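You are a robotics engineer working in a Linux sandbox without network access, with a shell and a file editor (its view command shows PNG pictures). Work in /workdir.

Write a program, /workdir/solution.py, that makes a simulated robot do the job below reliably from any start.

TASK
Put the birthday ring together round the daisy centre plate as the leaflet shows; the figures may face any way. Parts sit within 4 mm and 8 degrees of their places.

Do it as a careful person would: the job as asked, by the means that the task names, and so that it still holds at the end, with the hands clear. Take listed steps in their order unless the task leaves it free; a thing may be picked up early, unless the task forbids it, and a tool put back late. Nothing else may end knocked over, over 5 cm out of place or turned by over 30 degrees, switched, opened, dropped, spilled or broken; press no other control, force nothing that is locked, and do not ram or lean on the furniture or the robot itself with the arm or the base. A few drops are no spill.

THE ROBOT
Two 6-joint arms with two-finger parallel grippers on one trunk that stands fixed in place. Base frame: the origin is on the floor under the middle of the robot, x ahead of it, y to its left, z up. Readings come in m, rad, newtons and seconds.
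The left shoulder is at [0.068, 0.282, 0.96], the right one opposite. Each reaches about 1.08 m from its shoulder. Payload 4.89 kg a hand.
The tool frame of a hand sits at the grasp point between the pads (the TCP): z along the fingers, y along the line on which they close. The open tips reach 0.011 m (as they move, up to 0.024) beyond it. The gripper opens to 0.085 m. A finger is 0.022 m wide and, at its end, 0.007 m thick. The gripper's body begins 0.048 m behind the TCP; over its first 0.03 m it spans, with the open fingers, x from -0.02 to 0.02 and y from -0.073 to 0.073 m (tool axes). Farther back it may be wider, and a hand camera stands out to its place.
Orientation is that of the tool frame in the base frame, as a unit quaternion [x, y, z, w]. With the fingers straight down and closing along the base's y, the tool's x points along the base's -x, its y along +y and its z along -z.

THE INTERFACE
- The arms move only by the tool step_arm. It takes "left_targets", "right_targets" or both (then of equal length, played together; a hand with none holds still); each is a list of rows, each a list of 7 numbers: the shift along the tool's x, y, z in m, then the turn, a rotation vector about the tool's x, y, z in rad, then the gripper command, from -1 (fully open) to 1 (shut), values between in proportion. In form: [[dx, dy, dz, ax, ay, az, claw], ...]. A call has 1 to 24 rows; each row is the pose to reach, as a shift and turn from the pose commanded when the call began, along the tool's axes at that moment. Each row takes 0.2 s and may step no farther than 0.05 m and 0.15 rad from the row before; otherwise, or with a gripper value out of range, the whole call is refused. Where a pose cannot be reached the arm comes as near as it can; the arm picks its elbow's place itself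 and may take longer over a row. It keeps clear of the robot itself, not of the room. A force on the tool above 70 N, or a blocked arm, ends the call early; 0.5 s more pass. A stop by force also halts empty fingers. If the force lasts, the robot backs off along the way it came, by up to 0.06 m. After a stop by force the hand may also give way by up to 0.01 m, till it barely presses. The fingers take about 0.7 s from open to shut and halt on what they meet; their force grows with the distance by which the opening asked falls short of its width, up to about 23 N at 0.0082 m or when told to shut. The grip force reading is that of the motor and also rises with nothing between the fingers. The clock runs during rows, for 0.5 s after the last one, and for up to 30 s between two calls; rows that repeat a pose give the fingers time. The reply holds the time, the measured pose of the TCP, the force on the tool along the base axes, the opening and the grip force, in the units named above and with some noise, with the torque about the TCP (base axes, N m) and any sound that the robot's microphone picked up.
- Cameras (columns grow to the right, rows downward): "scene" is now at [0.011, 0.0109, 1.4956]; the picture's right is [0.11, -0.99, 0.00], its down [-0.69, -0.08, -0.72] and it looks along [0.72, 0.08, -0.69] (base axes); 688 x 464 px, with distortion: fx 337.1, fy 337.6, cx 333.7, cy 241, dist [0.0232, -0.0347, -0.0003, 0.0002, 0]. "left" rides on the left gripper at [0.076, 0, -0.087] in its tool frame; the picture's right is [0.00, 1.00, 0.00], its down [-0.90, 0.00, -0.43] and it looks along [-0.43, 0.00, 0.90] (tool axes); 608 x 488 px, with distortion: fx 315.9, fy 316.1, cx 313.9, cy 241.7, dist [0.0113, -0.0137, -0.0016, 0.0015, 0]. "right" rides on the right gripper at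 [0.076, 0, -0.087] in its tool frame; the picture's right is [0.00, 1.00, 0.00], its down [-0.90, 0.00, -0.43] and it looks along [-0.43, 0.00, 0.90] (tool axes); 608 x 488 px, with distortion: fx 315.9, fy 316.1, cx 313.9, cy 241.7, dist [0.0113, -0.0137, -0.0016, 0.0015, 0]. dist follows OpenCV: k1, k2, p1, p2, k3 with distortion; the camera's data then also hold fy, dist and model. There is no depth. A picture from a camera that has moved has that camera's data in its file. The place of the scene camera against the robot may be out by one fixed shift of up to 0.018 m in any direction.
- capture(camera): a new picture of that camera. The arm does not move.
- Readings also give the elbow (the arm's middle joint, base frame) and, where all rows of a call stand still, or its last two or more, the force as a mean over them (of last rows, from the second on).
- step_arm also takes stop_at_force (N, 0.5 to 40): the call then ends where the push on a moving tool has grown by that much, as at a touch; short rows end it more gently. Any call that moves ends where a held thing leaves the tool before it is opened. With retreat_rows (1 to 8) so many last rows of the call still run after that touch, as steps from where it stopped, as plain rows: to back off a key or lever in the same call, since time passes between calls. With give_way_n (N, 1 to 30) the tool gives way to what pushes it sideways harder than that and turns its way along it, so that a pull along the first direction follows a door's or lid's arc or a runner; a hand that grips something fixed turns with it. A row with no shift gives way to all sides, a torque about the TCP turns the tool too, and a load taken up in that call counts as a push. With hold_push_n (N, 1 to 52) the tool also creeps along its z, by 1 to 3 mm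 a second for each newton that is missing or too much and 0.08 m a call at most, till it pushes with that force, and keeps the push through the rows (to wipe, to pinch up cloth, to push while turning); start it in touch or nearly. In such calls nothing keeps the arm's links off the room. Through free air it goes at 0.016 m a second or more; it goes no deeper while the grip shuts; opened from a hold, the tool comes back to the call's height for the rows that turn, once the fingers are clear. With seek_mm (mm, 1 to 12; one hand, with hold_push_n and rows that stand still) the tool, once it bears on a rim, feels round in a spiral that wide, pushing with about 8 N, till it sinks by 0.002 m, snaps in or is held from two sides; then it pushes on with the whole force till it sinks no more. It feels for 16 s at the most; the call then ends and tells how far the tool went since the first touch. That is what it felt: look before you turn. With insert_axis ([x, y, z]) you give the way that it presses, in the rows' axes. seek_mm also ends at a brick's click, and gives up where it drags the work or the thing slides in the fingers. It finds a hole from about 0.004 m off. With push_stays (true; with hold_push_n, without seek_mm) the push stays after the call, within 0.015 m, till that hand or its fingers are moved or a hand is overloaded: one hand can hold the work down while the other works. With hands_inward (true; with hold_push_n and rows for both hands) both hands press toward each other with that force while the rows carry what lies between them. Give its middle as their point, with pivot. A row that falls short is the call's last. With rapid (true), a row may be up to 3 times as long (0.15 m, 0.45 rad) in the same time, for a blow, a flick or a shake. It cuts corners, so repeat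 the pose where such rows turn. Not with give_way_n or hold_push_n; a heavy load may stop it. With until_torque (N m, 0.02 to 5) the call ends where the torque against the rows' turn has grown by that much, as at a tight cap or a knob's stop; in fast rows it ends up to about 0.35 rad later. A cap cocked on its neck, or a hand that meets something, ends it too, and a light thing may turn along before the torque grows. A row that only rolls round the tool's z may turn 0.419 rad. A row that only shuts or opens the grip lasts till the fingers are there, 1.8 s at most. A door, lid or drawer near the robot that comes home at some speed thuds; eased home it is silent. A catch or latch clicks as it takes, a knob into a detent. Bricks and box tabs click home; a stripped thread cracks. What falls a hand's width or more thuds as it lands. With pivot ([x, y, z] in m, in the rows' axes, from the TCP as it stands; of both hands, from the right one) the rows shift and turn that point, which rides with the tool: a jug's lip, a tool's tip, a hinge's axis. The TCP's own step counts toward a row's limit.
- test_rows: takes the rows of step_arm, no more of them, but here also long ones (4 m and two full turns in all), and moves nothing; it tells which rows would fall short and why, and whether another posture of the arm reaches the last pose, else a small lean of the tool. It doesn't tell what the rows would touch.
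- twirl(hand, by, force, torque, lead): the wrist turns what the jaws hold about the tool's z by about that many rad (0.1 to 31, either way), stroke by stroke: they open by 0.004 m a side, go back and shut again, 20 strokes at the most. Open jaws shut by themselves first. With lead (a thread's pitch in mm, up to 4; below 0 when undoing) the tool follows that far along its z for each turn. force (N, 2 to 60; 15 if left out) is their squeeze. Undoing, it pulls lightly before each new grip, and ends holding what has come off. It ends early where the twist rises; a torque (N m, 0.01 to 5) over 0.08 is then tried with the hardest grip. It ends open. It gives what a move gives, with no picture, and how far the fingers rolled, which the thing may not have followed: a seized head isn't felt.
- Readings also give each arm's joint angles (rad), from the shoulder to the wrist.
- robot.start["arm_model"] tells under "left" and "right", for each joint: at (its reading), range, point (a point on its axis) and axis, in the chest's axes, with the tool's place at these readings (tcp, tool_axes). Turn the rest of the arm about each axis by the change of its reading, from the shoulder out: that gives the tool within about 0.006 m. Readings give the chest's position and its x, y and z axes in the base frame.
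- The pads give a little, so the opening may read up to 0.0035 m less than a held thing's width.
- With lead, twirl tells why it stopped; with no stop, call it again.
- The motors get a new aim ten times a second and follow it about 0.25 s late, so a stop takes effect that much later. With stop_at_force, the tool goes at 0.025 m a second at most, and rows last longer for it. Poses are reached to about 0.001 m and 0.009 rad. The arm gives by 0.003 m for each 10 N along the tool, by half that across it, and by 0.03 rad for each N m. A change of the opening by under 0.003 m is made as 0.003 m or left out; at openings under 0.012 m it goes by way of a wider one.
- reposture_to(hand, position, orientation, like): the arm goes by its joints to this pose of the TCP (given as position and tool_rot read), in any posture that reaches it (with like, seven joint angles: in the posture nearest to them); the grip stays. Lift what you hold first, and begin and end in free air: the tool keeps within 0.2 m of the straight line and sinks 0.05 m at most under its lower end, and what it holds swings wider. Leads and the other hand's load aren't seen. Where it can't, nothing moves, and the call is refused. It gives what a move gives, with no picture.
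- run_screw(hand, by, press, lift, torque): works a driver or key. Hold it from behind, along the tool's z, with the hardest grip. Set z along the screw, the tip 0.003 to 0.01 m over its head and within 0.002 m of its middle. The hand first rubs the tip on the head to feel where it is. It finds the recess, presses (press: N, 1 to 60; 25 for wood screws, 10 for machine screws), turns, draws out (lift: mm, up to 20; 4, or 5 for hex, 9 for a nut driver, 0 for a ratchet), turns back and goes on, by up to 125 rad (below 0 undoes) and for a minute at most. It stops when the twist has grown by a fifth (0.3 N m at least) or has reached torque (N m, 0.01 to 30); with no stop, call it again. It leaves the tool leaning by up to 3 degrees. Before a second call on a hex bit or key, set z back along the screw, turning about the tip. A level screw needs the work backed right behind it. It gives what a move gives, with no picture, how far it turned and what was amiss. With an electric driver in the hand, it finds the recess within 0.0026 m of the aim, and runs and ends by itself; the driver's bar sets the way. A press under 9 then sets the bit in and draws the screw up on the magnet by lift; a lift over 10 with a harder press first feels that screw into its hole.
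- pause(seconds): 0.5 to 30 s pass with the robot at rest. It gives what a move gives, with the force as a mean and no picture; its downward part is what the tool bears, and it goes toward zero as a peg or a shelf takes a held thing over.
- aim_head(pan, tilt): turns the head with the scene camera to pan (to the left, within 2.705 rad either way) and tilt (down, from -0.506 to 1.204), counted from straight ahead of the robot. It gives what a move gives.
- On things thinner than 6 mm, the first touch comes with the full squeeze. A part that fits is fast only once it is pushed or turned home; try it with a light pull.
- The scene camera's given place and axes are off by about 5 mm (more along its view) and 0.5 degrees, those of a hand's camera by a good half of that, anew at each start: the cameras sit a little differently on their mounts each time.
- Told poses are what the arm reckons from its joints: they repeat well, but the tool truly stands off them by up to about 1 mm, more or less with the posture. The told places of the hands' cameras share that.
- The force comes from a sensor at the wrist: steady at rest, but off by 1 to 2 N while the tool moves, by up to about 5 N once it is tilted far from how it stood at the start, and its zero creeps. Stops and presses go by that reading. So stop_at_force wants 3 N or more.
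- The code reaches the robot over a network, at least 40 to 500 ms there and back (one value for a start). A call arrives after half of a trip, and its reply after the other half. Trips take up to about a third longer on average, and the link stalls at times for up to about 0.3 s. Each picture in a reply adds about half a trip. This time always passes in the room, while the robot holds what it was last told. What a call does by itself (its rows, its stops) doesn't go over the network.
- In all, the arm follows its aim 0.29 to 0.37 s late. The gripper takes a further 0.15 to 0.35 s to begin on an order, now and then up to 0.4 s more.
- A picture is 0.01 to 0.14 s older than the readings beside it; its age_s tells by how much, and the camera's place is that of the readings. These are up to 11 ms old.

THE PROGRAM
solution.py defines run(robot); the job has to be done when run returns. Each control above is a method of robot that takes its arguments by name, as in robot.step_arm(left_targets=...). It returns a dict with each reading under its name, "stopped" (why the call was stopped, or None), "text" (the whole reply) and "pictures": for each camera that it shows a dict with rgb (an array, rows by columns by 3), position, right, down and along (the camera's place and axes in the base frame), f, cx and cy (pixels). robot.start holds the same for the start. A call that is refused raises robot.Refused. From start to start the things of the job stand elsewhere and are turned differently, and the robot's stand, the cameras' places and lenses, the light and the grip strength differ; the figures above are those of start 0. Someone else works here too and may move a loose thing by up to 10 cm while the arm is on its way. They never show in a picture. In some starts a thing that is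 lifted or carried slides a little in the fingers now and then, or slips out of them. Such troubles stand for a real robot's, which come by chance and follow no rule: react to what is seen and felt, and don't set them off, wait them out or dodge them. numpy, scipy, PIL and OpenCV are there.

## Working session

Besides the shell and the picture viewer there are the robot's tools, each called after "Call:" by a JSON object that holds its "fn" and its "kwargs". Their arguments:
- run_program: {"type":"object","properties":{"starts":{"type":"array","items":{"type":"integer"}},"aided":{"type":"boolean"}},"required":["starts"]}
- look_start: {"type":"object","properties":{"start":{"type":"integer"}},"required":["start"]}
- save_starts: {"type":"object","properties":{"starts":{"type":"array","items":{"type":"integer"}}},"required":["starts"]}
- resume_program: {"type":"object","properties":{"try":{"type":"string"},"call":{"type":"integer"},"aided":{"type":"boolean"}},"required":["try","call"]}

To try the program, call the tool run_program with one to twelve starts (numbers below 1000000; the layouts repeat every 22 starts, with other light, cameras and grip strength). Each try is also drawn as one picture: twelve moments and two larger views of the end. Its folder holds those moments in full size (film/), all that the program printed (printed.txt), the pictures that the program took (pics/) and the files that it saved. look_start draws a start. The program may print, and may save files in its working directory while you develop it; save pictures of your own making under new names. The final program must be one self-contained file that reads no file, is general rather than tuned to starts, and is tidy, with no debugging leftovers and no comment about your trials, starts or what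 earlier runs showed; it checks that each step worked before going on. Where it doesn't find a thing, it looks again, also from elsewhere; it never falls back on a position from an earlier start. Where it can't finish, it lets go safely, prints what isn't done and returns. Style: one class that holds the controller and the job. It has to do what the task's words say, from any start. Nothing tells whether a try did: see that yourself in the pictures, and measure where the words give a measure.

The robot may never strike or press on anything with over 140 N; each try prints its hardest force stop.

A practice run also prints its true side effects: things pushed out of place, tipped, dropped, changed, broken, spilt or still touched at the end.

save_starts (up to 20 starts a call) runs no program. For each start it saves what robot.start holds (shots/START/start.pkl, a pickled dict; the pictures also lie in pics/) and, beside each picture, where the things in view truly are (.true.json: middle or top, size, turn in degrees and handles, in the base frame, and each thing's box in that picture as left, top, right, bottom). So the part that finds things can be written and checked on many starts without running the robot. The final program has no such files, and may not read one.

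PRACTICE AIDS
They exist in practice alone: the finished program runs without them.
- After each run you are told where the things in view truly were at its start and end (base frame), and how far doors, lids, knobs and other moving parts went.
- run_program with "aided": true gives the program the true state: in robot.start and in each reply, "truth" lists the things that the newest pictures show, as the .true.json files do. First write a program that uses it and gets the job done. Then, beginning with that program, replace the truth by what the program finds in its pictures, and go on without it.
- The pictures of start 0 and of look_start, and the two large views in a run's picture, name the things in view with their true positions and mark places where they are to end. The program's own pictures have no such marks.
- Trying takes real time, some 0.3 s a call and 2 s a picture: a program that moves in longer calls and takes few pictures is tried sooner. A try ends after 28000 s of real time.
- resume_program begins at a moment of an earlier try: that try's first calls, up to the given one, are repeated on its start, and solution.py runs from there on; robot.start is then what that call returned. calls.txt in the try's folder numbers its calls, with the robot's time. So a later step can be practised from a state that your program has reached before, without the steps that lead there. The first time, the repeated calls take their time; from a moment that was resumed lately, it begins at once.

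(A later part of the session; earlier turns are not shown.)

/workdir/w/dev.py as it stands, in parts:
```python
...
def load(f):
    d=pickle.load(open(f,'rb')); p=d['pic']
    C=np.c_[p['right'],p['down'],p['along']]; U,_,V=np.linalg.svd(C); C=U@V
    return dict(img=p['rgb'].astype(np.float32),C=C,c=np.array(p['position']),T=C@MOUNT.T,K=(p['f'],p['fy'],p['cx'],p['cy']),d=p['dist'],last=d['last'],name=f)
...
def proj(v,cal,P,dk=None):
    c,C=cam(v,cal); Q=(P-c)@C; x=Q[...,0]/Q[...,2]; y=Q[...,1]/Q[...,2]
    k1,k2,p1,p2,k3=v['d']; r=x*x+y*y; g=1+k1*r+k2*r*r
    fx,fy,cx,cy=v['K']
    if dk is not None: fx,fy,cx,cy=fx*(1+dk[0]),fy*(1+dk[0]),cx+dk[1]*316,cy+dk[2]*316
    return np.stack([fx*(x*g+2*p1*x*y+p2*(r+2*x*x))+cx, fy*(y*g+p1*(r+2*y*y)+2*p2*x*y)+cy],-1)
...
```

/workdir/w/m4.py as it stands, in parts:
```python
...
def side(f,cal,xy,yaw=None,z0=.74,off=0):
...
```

View /tmp/t.png

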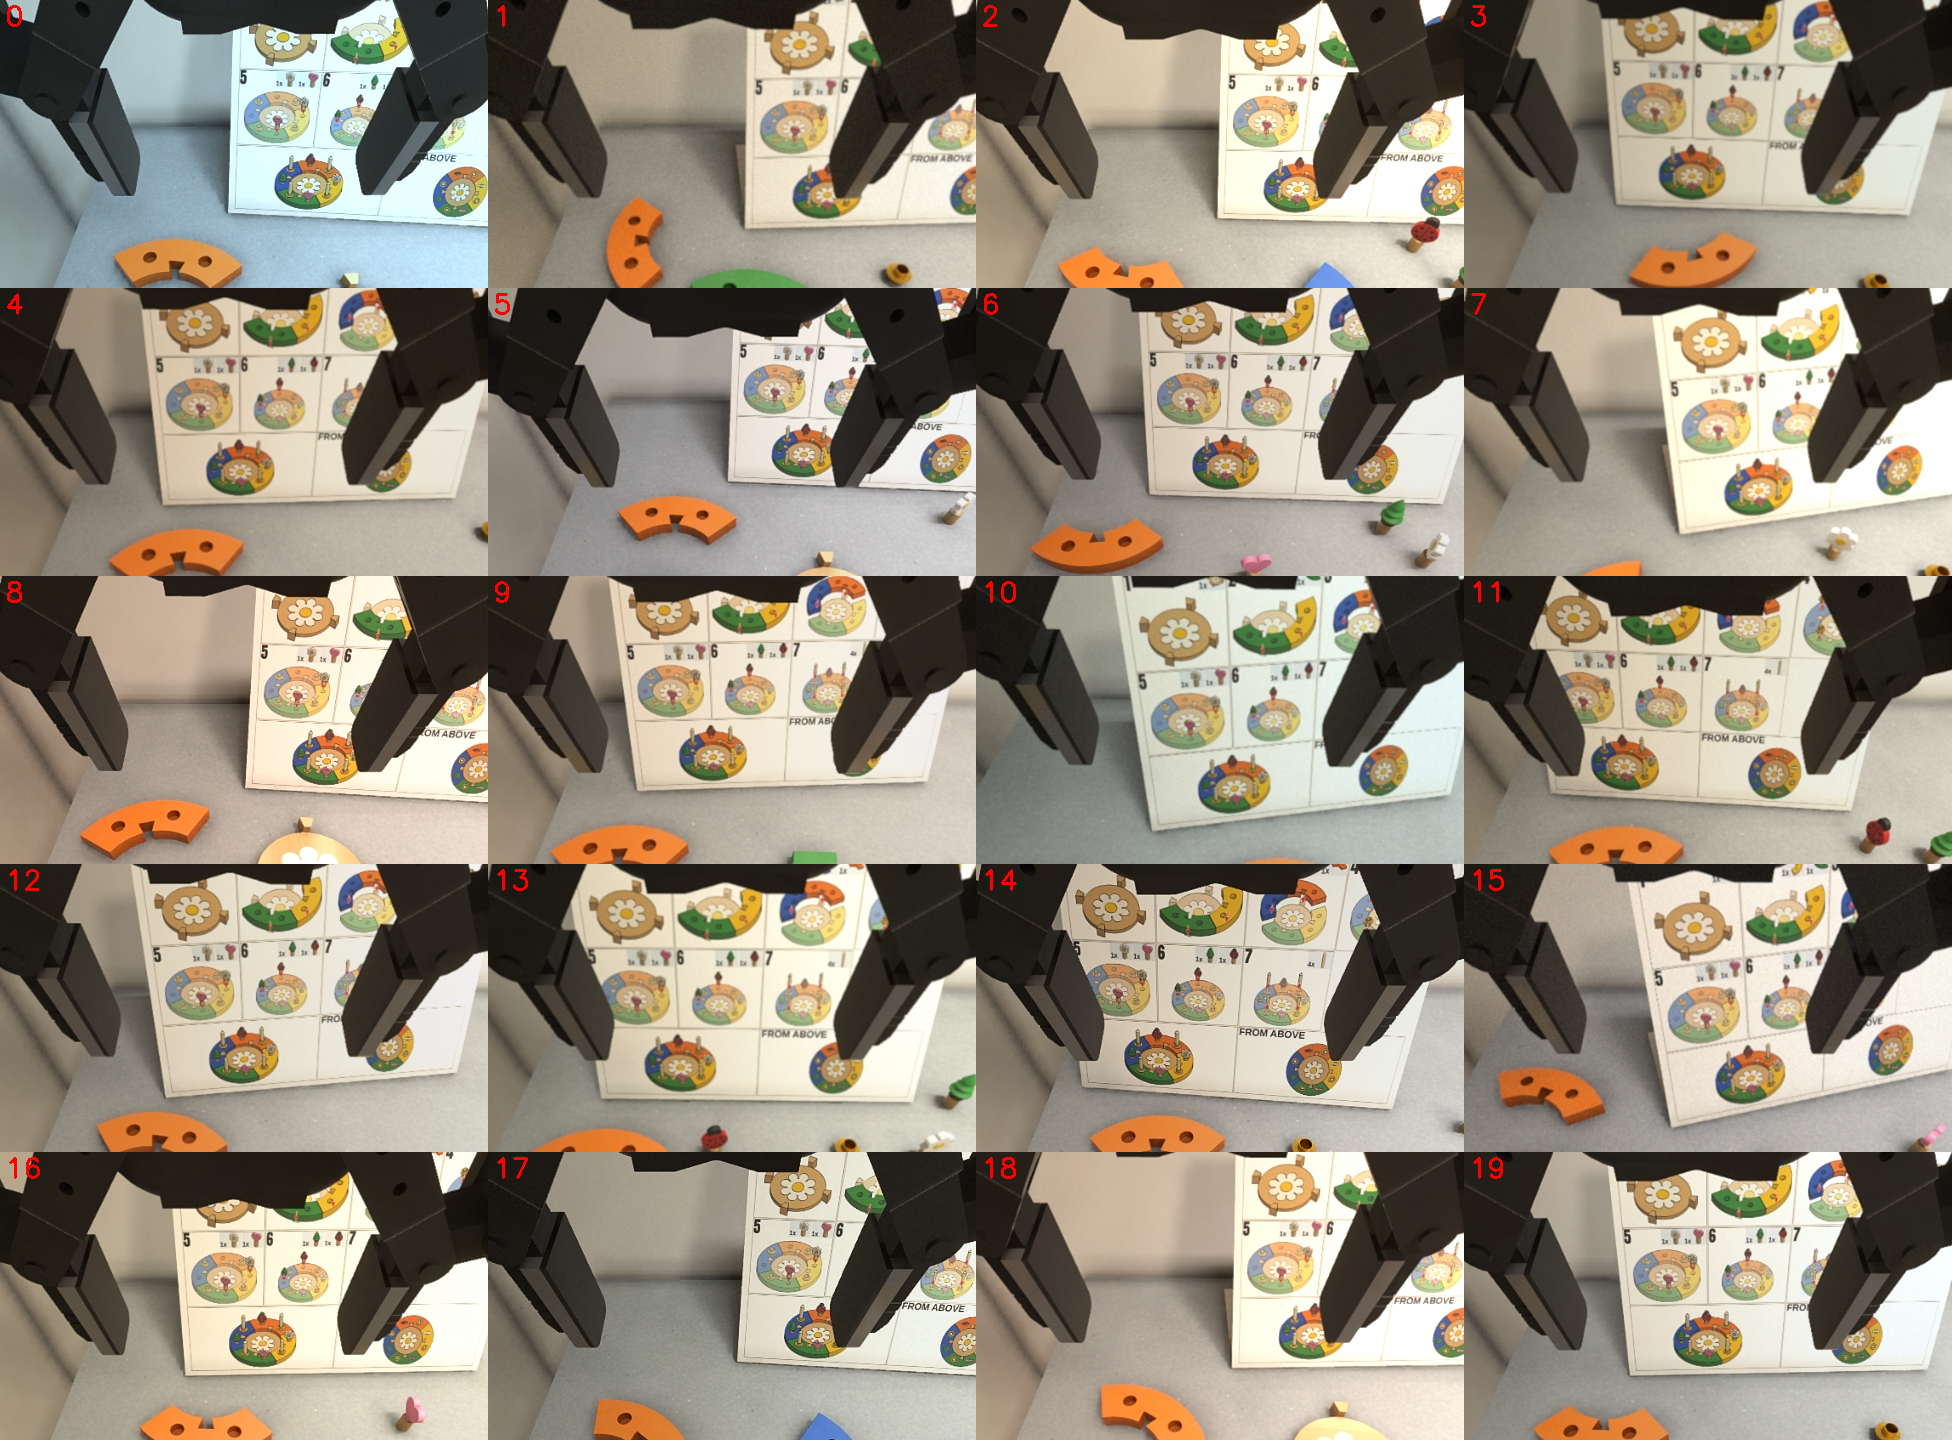

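```bash
cd /workdir; python -c "
import json;d=json.load(open('shots/3/pics/000_scene.true.json'));print(json.dumps(d)[:700])"
cat > w/c1.py <<'E'
import sys; sys.path.insert(0,'/workdir/w')
from dev import *
import json,collections
def truth(s):
    d=json.load(open(f'/workdir/shots/{s}/pics/000_scene.true.json'))
    return d if isinstance(d,list) else d['things']
st=collections.defaultdict(list)
for s in range(20):
  for h in('left','right'):
    vs=[load(f'/workdir/w/sv{s}/s_{h}{k}.pkl') for k in range(5)]
    gs=[]
    for v in vs:
        X,Y=np.meshgrid(np.arange(.65,.97,.01),np.arange(-.3,.45,.01)); P=np.stack([X,Y,0*X+.74],-1).reshape(-1,3)
        Q=(P-v['c'])@v['C']; uv=proj(v,np.zeros(6),P); ok=(Q[:,2]>0.05)&(abs(Q[:,0]/Q[:,2])<1)&(abs(Q[:,1]/Q[:,2])<1)&(uv[:,0]>0)&(uv[:,0]<607)&(uv[:,1]>0)&(uv[:,1]<280)
        c=v['img'][uv[ok,1].astype(int),uv[ok,0].astype(int)]+1
        ch=np.log(c[:,[0,2]]/c[:,1:2]); d=np.linalg.norm(ch[:,None]-ch[None],axis=-1)<0.04; m=d[d.sum(1).argmax()]
        gs.append(np.median(c[m],0))
    gs=np.array(gs); print(s,h,np.round(gs[:,1]),np.round(gs[:,0]/gs[:,1],2),np.round(gs[:,2]/gs[:,1],2))
E
python w/c1.py
```

```text
{"time_s": 0.0, "things": [{"name": "daisy centre plate", "centre": [0.75, 0.1, 0.75], "size": [0.16, 0.16, 0.02], "yaw": -12.0, "tilt": 0, "foot_top_z": [0.74, 0.76], "box": [291, 233, 339, 271]}, {"name": "green ring piece", "centre": [0.857, 0.314, 0.75], "size": [0.068, 0.162, 0.02], "yaw": -4.0, "tilt": 0, "foot_top_z": [0.74, 0.76], "box": [235, 220, 280, 236]}, {"name": "brass candle holder", "centre": [0.95, 0.056, 0.752], "size": [0.028, 0.028, 0.024], "yaw": 122.0, "tilt": 0, "foot_top_z": [0.74, 0.764], "box": [327, 210, 335, 217]}, {"name": "cream candle", "centre": [0.831, -0.053, 0.779], "size": [0.012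, 0.012, 0.07], "yaw": -83.0, "tilt": 0, "foot_top_z": [0.744, 0.814], "box":
0 left [185. 203. 175. 161. 220.] [0.84 0.84 0.85 0.84 0.84] [1.1  1.09 1.09 1.08 1.1 ]
0 right [166. 188. 168. 188. 173.] [1.05 1.05 1.04 1.04 1.05] [0.93 0.93 0.93 0.93 0.93]
1 left [194. 181. 177. 166. 233.] [1.03 1.03 1.04 1.04 1.03] [0.93 0.93 0.92 0.92 0.94]
1 right [185. 162. 167. 192. 185.] [1.02 1.02 1.02 1.02 1.02] [0.92 0.93 0.93 0.92 0.92]
2 left [202. 210. 163. 159. 191.] [1.04 1.04 1.04 1.05 1.04] [0.92 0.92 0.91 0.9  0.92]
2 right [179. 174. 190. 196. 215.] [1.04 1.03 1.04 1.04 1.04] [0.91 0.91 0.91 0.91 0.91]
3 left [188. 166. 163. 122. 155.] [1.02 1.02 1.02 1.02 1.02] [0.93 0.93 0.93 0.93 0.94]
3 right [171. 170. 172. 172. 181.] [1.04 1.04 1.04 1.04 1.03] [0.92 0.92 0.93 0.92 0.93]
4 left [183. 164. 159. 145. 189.] [1.05 1.05 1.05 1.06 1.05] [0.92 0.92 0.92 0.91 0.93]
4 right [195. 186. 188. 212. 180.] [1.05 1.04 1.04 1.03 1.04] [0.93 0.92 0.93 0.93 0.93]
5 left [197. 177. 176. 155. 232.] [1.02 1.02 1.01 1.01 1.01] [1.01 1.01 0.99 1.   1.01]
5 right [181. 172. 166. 169. 199.] [0.99 0.99 1.   1.   0.99] [1.   1.   1.   1.   1.01]
6 left [190. 175. 170. 158. 189.] [1.03 1.03 1.04 1.04 1.03] [0.96 0.97 0.96 0.95 0.96]
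6 right [177. 190. 190. 208. 204.] [1.05 1.05 1.04 1.04 1.04] [0.95 0.96 0.96 0.96 0.96]
7 left [201. 200. 180. 170. 240.] [1.03 1.03 1.04 1.05 1.02] [0.93 0.92 0.92 0.92 0.93]
7 right [199. 157. 177. 167. 181.] [1.03 1.03 1.02 1.03 1.02] [0.92 0.92 0.92 0.92 0.92]
8 left [214. 186. 178. 154. 216.] [1.08 1.09 1.09 1.09 1.09] [0.93 0.93 0.92 0.92 0.93]
8 right [184. 154. 172. 176. 191.] [1.08 1.07 1.08 1.08 1.07] [0.93 0.94 0.94 0.93 0.94]
9 left [195. 183. 166. 148. 224.] [1.05 1.04 1.05 1.06 1.04] [0.93 0.93 0.93 0.92 0.94]
9 right [192. 196. 178. 184. 211.] [1.01 1.01 1.   1.01 1.01] [0.94 0.94 0.95 0.94 0.95]
10 left [195. 159. 161. 176. 194.] [0.96 0.96 0.97 0.97 0.96] [0.97 0.97 0.97 0.97 0.98]
10 right [189. 177. 204. 224. 210.] [0.97 0.97 0.97 0.97 0.98] [0.97 0.97 0.98 0.98 0.98]
11 left [202. 181. 174. 157. 201.] [1.02 1.03 1.03 1.04 1.03] [0.93 0.92 0.92 0.92 0.93]
11 right [199. 191. 182. 209. 191.] [1.03 1.03 1.03 1.04 1.03] [0.92 0.92 0.92 0.92 0.92]
12 left [191. 182. 167. 150. 201.] [1.02 1.03 1.03 1.03 1.02] [0.93 0.93 0.93 0.92 0.94]
12 right [212. 212. 230. 249. 234.] [0.99 0.98 0.99 0.98 0.98] [0.95 0.95 0.96 0.96 0.95]
13 left [189. 194. 170. 145. 194.] [1.02 1.02 1.02 1.02 1.01] [0.93 0.92 0.92 0.92 0.93]
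13 right [185. 206. 172. 164. 217.] [1.04 1.03 1.04 1.04 1.03] [0.91 0.92 0.91 0.91 0.92]
14 left [218. 194. 171. 158. 224.] [1.02 1.02 1.04 1.04 1.02] [0.97 0.96 0.96 0.95 0.97]
14 right [174. 161. 165. 181. 175.] [1.01 1.01 1.01 1.01 1.01] [0.98 0.99 0.99 0.99 0.99]
15 left [189. 166. 165. 146. 182.] [1.03 1.03 1.02 1.03 1.02] [0.98 0.98 0.97 0.97 0.98]
15 right [188. 173. 174. 188. 196.] [1.03 1.03 1.02 1.02 1.03] [0.98 0.98 0.98 0.99 0.98]
16 left [185. 200. 182. 158. 211.] [1.04 1.04 1.04 1.04 1.04] [0.91 0.9  0.91 0.9  0.91]
16 right [176. 174. 172. 177. 184.] [1.05 1.05 1.05 1.05 1.05] [0.9  0.91 0.91 0.91 0.91]
17 left [173. 174. 154. 139. 180.] [0.99 0.99 1.01 1.01 1.  ] [0.95 0.95 0.95 0.94 0.96]
17 right [174. 153. 173. 174. 186.] [1.02 1.03 1.02 1.02 1.02] [0.95 0.96 0.96 0.97 0.96]
18 left [211. 207. 173. 154. 207.] [1.06 1.07 1.06 1.07 1.06] [0.94 0.94 0.92 0.92 0.93]
18 right [177. 163. 154. 172. 187.] [1.02 1.02 1.02 1.02 1.02] [0.93 0.94 0.94 0.94 0.94]
19 left [215. 182. 167. 164. 219.] [1.01 1.   1.01 1.01 1.  ] [0.97 0.96 0.96 0.95 0.97]
19 right [195. 140. 160. 169. 171.] [1.03 1.04 1.03 1.03 1.03] [0.92 0.91 0.92 0.92 0.92]
```

```bash
mkdir -p /workdir/w/src; cd /workdir/w/src
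cat > 10_head.py <<'E'
"""Put the birthday ring together round the daisy centre plate.

The hand cameras survey the table and calibrate themselves on the large parts. Every part is
located by fitting its outline to the pictures, carried with a grip that is checked for reach and
clearance, lowered until it is felt to sit, and looked at again before the next one is fetched.

Lengths are in metres and angles in radians; only the drawings of shapes are in millimetres.
"""
from types import SimpleNamespace as Record

import cv2
import numpy as np
from scipy import ndimage
from scipy.spatial.transform import Rotation

MM = 0.001
UP = np.array([0.0, 0.0, 1.0])
HANDS = ('left', 'right')

# The leaflet: pieces anticlockwise seen from above, the figure on each, and the order of steps.
RING_ORDER = ('yellow', 'orange', 'blue', 'green')
FIGURE_ON = {'daisy': 'yellow', 'heart': 'green', 'fir': 'blue', 'ladybird': 'orange'}
PIECE_STEPS = (('yellow', 'green'), ('blue', 'orange'))
FIGURE_STEPS = (('daisy', 'heart'), ('fir', 'ladybird'))


def unit(v):
    return v / np.maximum(np.linalg.norm(v, axis=-1, keepdims=True), 1e-12)


def wrap(angle):
    return (angle + np.pi) % (2 * np.pi) - np.pi


def turn(axis, angle):
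    """Rotation matrices about the axis 'x', 'y' or 'z', one for each angle."""
    vectors = np.multiply.outer(angle, np.eye(3)['xyz'.index(axis)])
    return Rotation.from_rotvec(vectors.reshape(-1, 3)).as_matrix().reshape(np.shape(angle) + (3, 3))


def heading(axes):
    """Turn about the vertical of a thing that stands upright."""
    return np.arctan2(axes[1, 0], axes[0, 0])


def grid(*ranges):
    """All combinations of the given values, one to a row."""
    return np.stack(np.meshgrid(*ranges, indexing='ij'), -1).reshape(-1, len(ranges))


E
cat > 20_shapes.py <<'E'
# ------------------------------------------------------------------------------------- shapes
# A loft is a pair of matching outlines, anticlockwise about the way from the first to the second.

def arc(radius, start, end, count):
    angles = np.linspace(start, end, count)
    return radius * np.c_[np.cos(angles), np.sin(angles)]


def circle(radius, centre=(0, 0), count=32):
    return arc(radius, 0, 2 * np.pi, count + 1)[:-1] + centre


def level(outline, z):
    return np.c_[outline, np.full(len(outline), z)] * MM


def prism(outline, bottom, top):
    return level(outline, bottom), level(outline, top)


def cone(low_radius, bottom, high_radius, top):
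    return level(circle(low_radius), bottom), level(circle(high_radius), top)


def slab(outline, thickness=8.0):
    """An upright flat piece whose outline is drawn in x and z."""
    return tuple(face @ turn('x', np.pi / 2).T for face in prism(outline, -thickness / 2, thickness / 2))


def box(x0, x1, y0, y1, bottom, top):
    return prism([(x0, y0), (x1, y0), (x1, y1), (x0, y1)], bottom, top)


def face_normals(loft):
    low, high = loft
    sides = unit(np.cross(np.roll(low, -1, 0) - low, high - low))
    return sides, unit(high.mean(0) - low.mean(0))


def half_spaces(lofts):
    """Faces of convex lofts as rows (normal, offset); the first two of each are its caps."""
    solids = []
    for low, high in lofts:
        sides, axis = face_normals((low, high))
        solids.append(np.vstack([[*-axis, -axis @ low[0]], [*axis, axis @ high[0]],
                                 np.c_[sides, (sides * low).sum(1)]]))
    most = max(map(len, solids))
    return np.array([np.pad(faces, ((0, most - len(faces)), (0, 0)), 'edge') for faces in solids])


def depth_outside(solids, points):
    """How far each point lies outside each convex solid; negative within."""
    return (np.einsum('sfk,nk->nsf', solids[..., :3], points) - solids[..., 3]).max(-1)


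def rim_samples(rim, sides, cap, step):
    """Rows (point, tangent, normal, normal, is_crease) spread evenly round a closed outline."""
    spans = np.roll(rim, -1, 0) - rim
    lengths = np.linalg.norm(spans, axis=1)
    ends = np.cumsum(lengths)
    along = np.arange(min(step, ends[-1]) / 2, ends[-1], step)
    i = np.searchsorted(ends, along)
    points = rim[i] + spans[i] * (1 - (ends[i] - along) / lengths[i])[:, None]
    return np.c_[points, unit(spans[i]), sides[i], np.tile(cap, (len(i), 1)), np.ones(len(i))]


def loft_samples(loft, step):
    """Samples of every edge of a loft, in the form that rim_samples gives."""
    low, high = loft
    sides, axis = face_normals(loft)
    before = np.roll(sides, 1, 0)
    count = int(np.linalg.norm(high[0] - low[0]) / step)
    rows = [rim_samples(low, sides, -axis, step), rim_samples(high, sides, axis, step)]
    for share in (np.arange(count) + 0.5) / max(count, 1):
        rows.append(np.c_[low + share * (high - low), unit(high - low), before, sides,
                          (before * sides).sum(1) < 0.8])
    return np.vstack(rows)


def make_shape(colour, level_mm, coloured, plain=(), outer=None, marks=(), step=2.0, folds=1, hollows=()):
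    """Describe a part for the cameras and for the planner.

    coloured and plain are its convex lofts with and without the colour that it is known by, and
    level_mm is the height at which that colour is sought. outer replaces them for the edges of a
    hollow shape, marks are outlines drawn on level faces, hollows are lofts free of the colour,
    and folds tells how often the shape repeats in a full turn (0 for a round one).
    """
    lofts = [*coloured, *plain]
    solids = half_spaces(lofts)
    rows = [rim_samples(mark, np.tile(UP, (len(mark), 1)), UP, step * MM) for mark in marks]
    if outer is not None:
        rows.append(loft_samples(outer, step * MM))
    else:
        for i, loft in enumerate(lofts):
            samples = loft_samples(loft, step * MM)
            others = np.delete(depth_outside(solids, samples[:, :3]), i, 1)
            rows.append(samples[(others > 0.2 * MM).all(1)])
    corners = [np.vstack(loft) for loft in lofts]
    everything = np.vstack(corners)
    return Record(colour=colour, level=level_mm * MM, folds=folds, edges=np.vstack(rows), solids=solids,
                  coloured=solids[:len(coloured)], hollows=half_spaces(hollows) if hollows else None,
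                  corners=corners, points=everything, height=everything[:, 2].max(),
                  radius=np.linalg.norm(everything[:, :2], axis=1).max())


RING_INNER, RING_MIDDLE, RING_OUTER, RING_HEIGHT = 65.2, 90.0, 114.7, 20.0
HOLE_ANGLE, HOLE_RADIUS, HOLE_FLOOR, CUP_FLOOR = np.pi / 8, 8.39, 7.0, 5.0
RACK_HOLES, RACK_FLOOR = grid([-60, 0, 60], [-79.5, -26.5, 26.5, 79.5]), 4.0


def hole_centre(side):
    """Centre of a piece's hole for a holder (side -1) or a figure (side 1), in mm."""
    return RING_MIDDLE * np.array([np.cos(HOLE_ANGLE) - 1, side * np.sin(HOLE_ANGLE)])


def piece_shape(colour):
    """A quarter of the ring; its origin is under its middle and x points outward."""
    middle = np.array([RING_MIDDLE, 0])
    inner_end, outer_end = (np.pi / 4 - 0.88 / r for r in (RING_INNER, RING_OUTER))
    notch = np.array([(80.6, 10.3), (80.6, -10.3)])
    neck = 5.26 / RING_INNER
    outline = np.vstack([arc(RING_OUTER, -outer_end, outer_end, 37), arc(RING_INNER, inner_end, neck, 13),
                         notch, arc(RING_INNER, -neck, -inner_end, 13)]) - middle
    outside, inside = arc(RING_OUTER, -outer_end, outer_end, 9), arc(RING_INNER, -inner_end, inner_end, 9)
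    sectors = [prism(np.array([outside[i], outside[i + 1], inside[i + 1], inside[i]]) - middle, 0, RING_HEIGHT)
               for i in range(8)]
    holes = [circle(HOLE_RADIUS, hole_centre(side)) for side in (-1, 1)]
    slot = np.array([(64, -5), *notch[::-1], (64, 5)]) - middle
    return make_shape(colour, RING_HEIGHT - 0.5, sectors, outer=prism(outline, 0, RING_HEIGHT), step=3.5,
                      marks=[level(hole, RING_HEIGHT) for hole in holes],
                      hollows=[prism(gap, 0, 2 * RING_HEIGHT) for gap in (*holes, slot)])


def plate_shape():
    tenon = prism([(65, -4.2), (79.7, -8.9), (79.7, 8.9), (65, 4.2)], 0, RING_HEIGHT)
    tenons = [tuple(face @ axes.T for face in tenon) for axes in turn('z', np.arange(4) * np.pi / 2)]
    return make_shape('wood', 7.5, [prism(circle(64.2, count=72), 0, 8), *tenons], step=3.0, folds=4,
                      marks=[level(circle(13.9), 9.0)], hollows=[prism(circle(40), 0, 16)])


def rack_shape():
    holes = [circle(7 if centre[0] > 0 else 9, centre) for centre in RACK_HOLES]
    return make_shape('brown', 13.5, [box(-85, 85, -105, 105, 0, 14)], step=5.0,
                      marks=[level(hole, 14) for hole in holes], hollows=[prism(hole, 0, 28) for hole in holes])


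def make_shapes():
    peg = cone(7.8, 0, 7.8, 21)
    petals = [slab(circle(6, centre + (0, 36.5), 20)) for centre in arc(11, np.pi / 2, 13 * np.pi / 6, 6)]
    lobes = [slab(circle(9, (x, 39.5))) for x in (-7.5, 7.5)]
    skirts = [cone(13.5, 29.5, 7, 41), cone(10.8, 39.5, 4.5, 50), cone(8, 48, 0.5, 62)]
    shapes = {colour: piece_shape(colour) for colour in RING_ORDER}
    shapes.update(
        plate=plate_shape(), rack=rack_shape(),
        holder=make_shape('brass', 13.5, [cone(7.8, 0, 7.8, 12.8), cone(14, 12.8, 14, 14), cone(7.8, 14, 7.8, 24)],
                          folds=0),
        candle=make_shape('cream', 45, [cone(6, 0, 6, 62), cone(6, 62, 1.5, 67.5)], [cone(0.6, 67.5, 0.6, 70)],
                          folds=0),
        fir=make_shape('green', 38, skirts, [peg, cone(9.3, 20.5, 9.3, 29.5)], folds=0),
        heart=make_shape('pink', 37, [*lobes, slab([(0, 20), (14.5, 33.9), (0, 44), (-14.5, 33.9)])], [peg], folds=2),
        daisy=make_shape('white', 36.5, [*petals, slab(circle(8, (0, 36.5)))], [peg], folds=2),
        ladybird=make_shape('red', 35, [slab(circle(14.7, (0, 35)))], [peg, slab(circle(7.5, (0, 52)))], folds=2))
    return shapes


SHAPES = make_shapes()


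def make_thing(kind, position, axes):
    return Record(kind=kind, shape=SHAPES[kind], position=np.array(position, float), axes=np.array(axes, float))


def in_base(thing, points):
    return points @ thing.axes.T + thing.position


E
cat > 30_vision.py <<'E'
# ------------------------------------------------------------------------------------- pictures

# Hue in degrees, saturation and brightness against the table, each as (low, high).
COLOURS = {
    'yellow': ((39, 60), (0.55, 1.1), (0.35, 9)), 'orange': ((12, 34), (0.62, 1.1), (0.55, 9)),
    'blue': ((205, 240), (0.35, 1.1), (0.25, 9)), 'green': ((95, 160), (0.28, 1.1), (0.15, 9)),
    'pink': ((-50, -12), (0.15, 0.7), (0.5, 9)), 'red': ((-14, 10), (0.5, 1.1), (0.2, 9)),
    'brown': ((8, 30), (0.3, 0.68), (0.3, 1.1)), 'wood': ((24, 58), (0.15, 0.6), (0.7, 9)),
    'brass': ((28, 62), (0.42, 1.1), (0.2, 9)), 'cream': ((30, 62), (0.1, 0.45), (0.55, 9)),
    'white': ((-999, 999), (-1, 0.15), (1.12, 9)),
}
PROFILE_STEP = 0.5      # pixels between the samples of a search line across an edge
FAINTEST_EDGE = 4.0     # grey levels per pixel


def project(view, points):
    """Pixels at which the view shows base-frame points."""
    q = (points - view.position) @ view.axes
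    depth = np.maximum(q[..., 2], 1e-3)
    x, y = q[..., 0] / depth, q[..., 1] / depth
    k1, k2, p1, p2, k3 = view.distortion
    r2 = np.minimum(x * x + y * y, 2.0)
    gain = 1 + r2 * (k1 + r2 * (k2 + r2 * k3))
    x, y = np.clip(x, -3, 3), np.clip(y, -3, 3)
    bent = np.stack([x * gain + 2 * p1 * x * y + p2 * (r2 + 2 * x * x),
                     y * gain + 2 * p2 * x * y + p1 * (r2 + 2 * y * y)], -1)
    return bent * view.focal + view.centre


def sample(image, pixels):
    """Values of an image at any array of pixels; zero outside it."""
    if pixels.size == 0:
        return np.zeros(pixels.shape[:-1] + image.shape[2:], np.float32)
    where = pixels.astype(np.float32).reshape(len(pixels), -1, 2)
    return cv2.remap(image, where, None, cv2.INTER_LINEAR).reshape(pixels.shape[:-1] + image.shape[2:])


def silhouette(view, clouds, margin):
    """Mask of what the convex point clouds cover in the view, widened by so many pixels."""
    mask = np.zeros(view.rgb.shape[:2], np.uint8)
    for cloud in clouds:
        ahead = cloud[(cloud - view.position) @ view.axes[:, 2] > 0.01]
        if len(ahead) > 2:
            cv2.fillConvexPoly(mask, cv2.convexHull(np.round(project(view, ahead)).astype(np.int32)), 1)
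    return cv2.dilate(mask, cv2.getStructuringElement(cv2.MORPH_ELLIPSE, (2 * margin + 1,) * 2)) > 0


def likeness(view, colour):
    """How well each pixel matches a named colour, from 0 to 1."""
    if colour not in view.likeness:
        match = 1.0
        for channel, (low, high), soft in zip(view.hsv, COLOURS[colour], (6, 0.1, 0.12)):
            match = match * np.clip(np.minimum(channel - low, high - channel) / soft + 0.5, 0, 1)
        view.likeness[colour] = match.astype(np.float32)
    return view.likeness[colour]


def hidden_by(thing, eye, points, margin):
    """Which points the thing hides from the eye, with its sides moved out by the margin."""
    eye, points = (eye - thing.position) @ thing.axes, (points - thing.position) @ thing.axes
    rays = points - eye
    middle = UP * thing.shape.height / 2
    nearest = eye + rays * np.clip(rays @ (middle - eye) / (rays * rays).sum(1), 0, 1)[:, None]
    near = np.linalg.norm(nearest - middle, axis=1) < np.hypot(thing.shape.radius, middle[2]) + 3 * MM
    hidden = np.zeros(len(points), bool)
    if near.any():
        solids = thing.shape.solids
        room = solids[..., 3] - solids[..., :3] @ eye + np.where(np.arange(solids.shape[1]) < 2, -0.4 * MM, margin)
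        rate = np.einsum('sfk,nk->nsf', solids[..., :3], rays[near])
        time = room / np.where(np.abs(rate) < 1e-12, 1e-12, rate)
        enter, leave = np.where(rate <= -1e-12, time, 0).max(-1), np.where(rate > -1e-12, time, 1).min(-1)
        hidden[near] = (np.maximum(enter, 0) < np.minimum(leave, 1)).any(1)
    return hidden


def in_sight(view, points, blockers):
    """Which points show in the view, clear of the gripper and of the blocking things."""
    seen = sample(view.free, project(view, points)) > 0.99
    for blocker in blockers:
        seen[seen] = ~hidden_by(blocker, view.position, points[seen], 1.0 * MM)
    return seen


def scan_edges(thing, view, others, reach):
    """Search lines across the thing's visible edges, each so many pixels long to either side.

    Gives the edge points, the pixels that each moves along its line for a metre of shift in x, y
    and z, and the picture's contrast along the lines.
    """
    edges = thing.shape.edges
    toward = (view.position - thing.position) @ thing.axes - edges[:, :3]
    first, second = (toward * edges[:, 6:9]).sum(1) > 0, (toward * edges[:, 9:12]).sum(1) > 0
    edges = edges[(first != second) | (first & second & (edges[:, 12] > 0))]
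    points, tangents = in_base(thing, edges[:, :3]), edges[:, 3:6] @ thing.axes.T
    seen = in_sight(view, points, others) & (np.linalg.norm(np.cross(unit(points - view.position), tangents), axis=1) > 0.25)
    seen[seen] = ~hidden_by(thing, view.position, points[seen], -0.25 * MM)
    points, tangents = points[seen], tangents[seen]
    pixels = project(view, points)
    slopes = (project(view, points[:, None] + 1e-4 * np.eye(3)) - pixels[:, None]) / 1e-4
    along = unit(np.einsum('nk,nkj->nj', tangents, slopes))
    across = along[:, ::-1] * (1, -1)
    offsets = np.arange(-reach - 2, reach + 2.01, PROFILE_STEP)
    lines = pixels[:, None] + offsets[:, None] * across[:, None]
    colours = sum(sample(view.rgb, lines + shift * along[:, None]) for shift in (-1, 0, 1)) / 3
    change = ndimage.gaussian_filter1d(colours, 0.7 / PROFILE_STEP, axis=1, order=1) / PROFILE_STEP
    contrast = np.linalg.norm(change, axis=-1) * (sample(view.free, lines) > 0.99)
    return Record(points=points, slope=np.einsum('nkj,nj->nk', slopes, across), offsets=offsets, contrast=contrast)


def join_scans(scans):
    return Record(offsets=scans[0].offsets, **{name: np.concatenate([getattr(scan, name) for scan in scans])
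                                               for name in ('points', 'slope', 'contrast')})


def motion_slopes(scan, origin):
    """Pixels along each search line for a shift and for a turn about the origin."""
    return np.c_[scan.slope, np.cross(scan.points - origin, scan.slope)]


def nearest_edges(scan, expected, window):
    """Offset of the best edge near the expected offset on each line, and whether there is one."""
    g = scan.contrast
    before, after = np.roll(g, 1, 1), np.roll(g, -1, 1)
    away = (scan.offsets - np.reshape(expected, (-1, 1))) / window
    merit = g * ((g >= before) & (g > after) & (np.abs(away) <= 1) & (before > 0) & (after > 0)) * np.exp(-away ** 2)
    best = np.arange(len(g)), merit.argmax(1)
    shift = 0.5 * (before - after)[best] / np.minimum((before - 2 * g + after)[best], -1e-6)
    return scan.offsets[best[1]] + PROFILE_STEP * shift, (merit[best] > 0) & (g[best] > FAINTEST_EDGE)


def best_motion(scan, slopes, motions):
    """The one of the trial motions that lays the most edge points on edges of the picture."""
    strength = ndimage.gaussian_filter1d(scan.contrast / (scan.contrast + 15), 0.5 / PROFILE_STEP, axis=1)
    index = np.round((motions @ slopes.T - scan.offsets[0]) / PROFILE_STEP).astype(int)
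    scores = strength[np.arange(len(slopes)), np.clip(index, 0, len(scan.offsets) - 1)].sum(1)
    return motions[scores.argmax()]


def trial_motions(shape, shift, angle):
    """Shifts and turns on the table, up to the given ones, in steps of about a millimetre."""
    steps = np.arange(-shift, shift + 1e-9, MM)
    count = 0 if shape.folds == 0 else int(np.ceil(angle * shape.radius / (1.2 * MM)))
    return grid(steps, steps, [0], [0], [0], np.linspace(-angle, angle, 2 * count + 1) * (count > 0))


def solve(slopes, offsets, spread, so_far, start=None):
    """Robust least-squares step for parameters of the given spread, already moved by so_far."""
    scaled = slopes * spread
    pull = np.divide(so_far, spread, out=np.zeros(len(spread)), where=spread > 0)
    weights = np.ones(len(offsets))
    for softness in (1.5, 1.0, 0.6, 0.4, 0.4, 0.4):
        step = np.linalg.solve(scaled.T * weights @ scaled + np.eye(len(spread)), scaled.T * weights @ offsets - pull)
        weights = 1 / (1 + ((offsets - scaled @ step) / softness) ** 2)
    return step * spread


def displace(thing, motion):
    thing.position = thing.position + motion[:3]
    thing.axes = Rotation.from_rotvec(motion[3:]).as_matrix() @ thing.axes


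def fit_edges(thing, views, others, spread, trials=None, frame=np.eye(3)):
    """Move the thing so that its edges lie on those of the pictures.

    spread gives the likely shift and turn along the axes of the frame, and trials are motions in
    that frame to choose the beginning from. Returns the share of edge points that then match and
    their number.
    """
    basis = np.kron(np.eye(2), frame)
    if trials is not None:
        scan = join_scans([scan_edges(thing, view, others, 20) for view in views])
        displace(thing, basis @ best_motion(scan, motion_slopes(scan, thing.position) @ basis, trials))
    so_far = np.zeros(6)
    for window in (3.0, 2.0, 1.5):
        scan = join_scans([scan_edges(thing, view, others, 3) for view in views])
        offsets, found = nearest_edges(scan, 0, window)
        slopes = motion_slopes(scan, thing.position) @ basis
        step = solve(slopes[found], offsets[found], np.asarray(spread, float), so_far)
        displace(thing, basis @ step)
        so_far += step
    matched = found & (np.abs(offsets - slopes @ step) < 0.9)
    return matched.sum() / max(len(matched), 1), len(matched)


E
cat > 40_arm.py <<'E'
# ------------------------------------------------------------------------------------- the robot's body

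FULL_OPENING = 0.085


def finger_tip(opening):
    """How far the finger tips reach beyond the grasp point."""
    return np.sqrt(0.0575 ** 2 - (opening / 2 - 0.0055) ** 2) - 0.033


def finger_boxes(opening):
    """Pads, their backing and the links that carry them, in the tool frame."""
    pad, tip = opening / 2 / MM, finger_tip(opening) / MM
    one = [box(-11, 11, pad, pad + 7, tip - 38, tip), box(-11, 11, pad + 7, pad + 14, tip - 38, tip - 7),
           (level([(-20, 0), (20, 0), (20, 48 + pad * 0.6), (-20, 48 + pad * 0.6)], -78),
            level([(-20, pad), (20, pad), (20, pad + 26), (-20, pad + 26)], tip - 38))]
    return [np.vstack(loft) * (1, side, 1) for loft in one for side in (1, -1)]


PALM = np.vstack(box(-22, 22, -44, 44, -85, -48))


E
cd /workdir; cat > w/build.sh <<'E'
#!/bin/bash
cd /workdir; cat w/src/*.py > w/sol.py
E
chmod +x w/build.sh; w/build.sh; cd w; time python -c "
import sol
for k,s in sol.SHAPES.items(): print(k,s.edges.shape,s.solids.shape,round(s.radius,4),s.height)"; python - <<'E'
import pickle
d=pickle.load(open('/workdir/w/sv3/s_left0.pkl','rb')); print({k:(v if k!='rgb' else v.shape) for k,v in d['pic'].items()}); print({k:v for k,v in d['last'].items() if k!='text'})
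E
```

```text
yellow (595, 13) (8, 6, 4) 0.0809 0.02
orange (595, 13) (8, 6, 4) 0.0809 0.02
blue (595, 13) (8, 6, 4) 0.0809 0.02
green (595, 13) (8, 6, 4) 0.0809 0.02
plate (689, 13) (5, 74, 4) 0.0802 0.02
rack (436, 13) (1, 6, 4) 0.1351 0.014
holder (488, 13) (3, 34, 4) 0.014 0.024
candle (1146, 13) (3, 34, 4) 0.006 0.07
fir (1148, 13) (5, 34, 4) 0.0135 0.062
heart (582, 13) (4, 34, 4) 0.017 0.0485
daisy (710, 13) (8, 34, 4) 0.016 0.0535
ladybird (648, 13) (3, 34, 4) 0.0152 0.059500000000000004
{'position': array([0.6404, 0.2688, 1.1301]), 'right': array([ 5.e-04,  1.e+00, -8.e-04]), 'down': array([ 9.029e-01, -2.000e-04,  4.299e-01]), 'along': array([ 0.4299, -0.001 , -0.9029]), 'f': 315.9, 'cx': 313.9, 'cy': 241.7, 'fy': 316.1, 'dist': array([ 0.0113, -0.0137, -0.0016,  0.0015,  0.    ]), 'model': 'radial', 'age_s': 0.083, 'rgb': (488, 608, 3)}
{'stopped': None, 'clock': 4.1, 'left_position': [0.7155, 0.2704, 1.0428], 'left_tool_rot': [0.0, 1.0, 0.0, -0.001], 'left_wrist_force': [-0.7, 0.0, 0.3], 'left_torque': [0.0, -0.08, 0.0], 'left_opening': 0.0853, 'left_grasp_force': 0.1, 'left_joint angles': [0.023, 0.417, 0.0, 1.316, 1.731, 1.569, 0.023], 'left_elbow': [0.2319, 0.4089, 1.348], 'right_position': [0.5003, -0.4495, 1.0296], 'right_tool_rot': [0.001, 1.0, 0.0, 0.0], 'right_wrist_force': [0.2, 0.1, 0.3], 'right_torque': [-0.01, 0.04, -0.01], 'right_opening': 0.0853, 'right_grasp_force': 0.2, 'right_joint angles': [-0.375, -0.133, 0.0, 1.986, 1.855, 1.571, -0.375], 'right_elbow': [0.0099, -0.3929, 1.3809], "left joints allow a turn about the tool's z of": [2.967, -2.967], 'chest position': [-0.0, -0.0, 0.96], 'chest axes': [[1.0, -0.0001, 0.0001], [0.0001, 1.0, 0.0], [-0.0001, 0.0, 1.0]], 'head pan, tilt': [0.047, 0.754]}
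real	0m0.427s
user	0m0.512s
sys	0m0.045s
```

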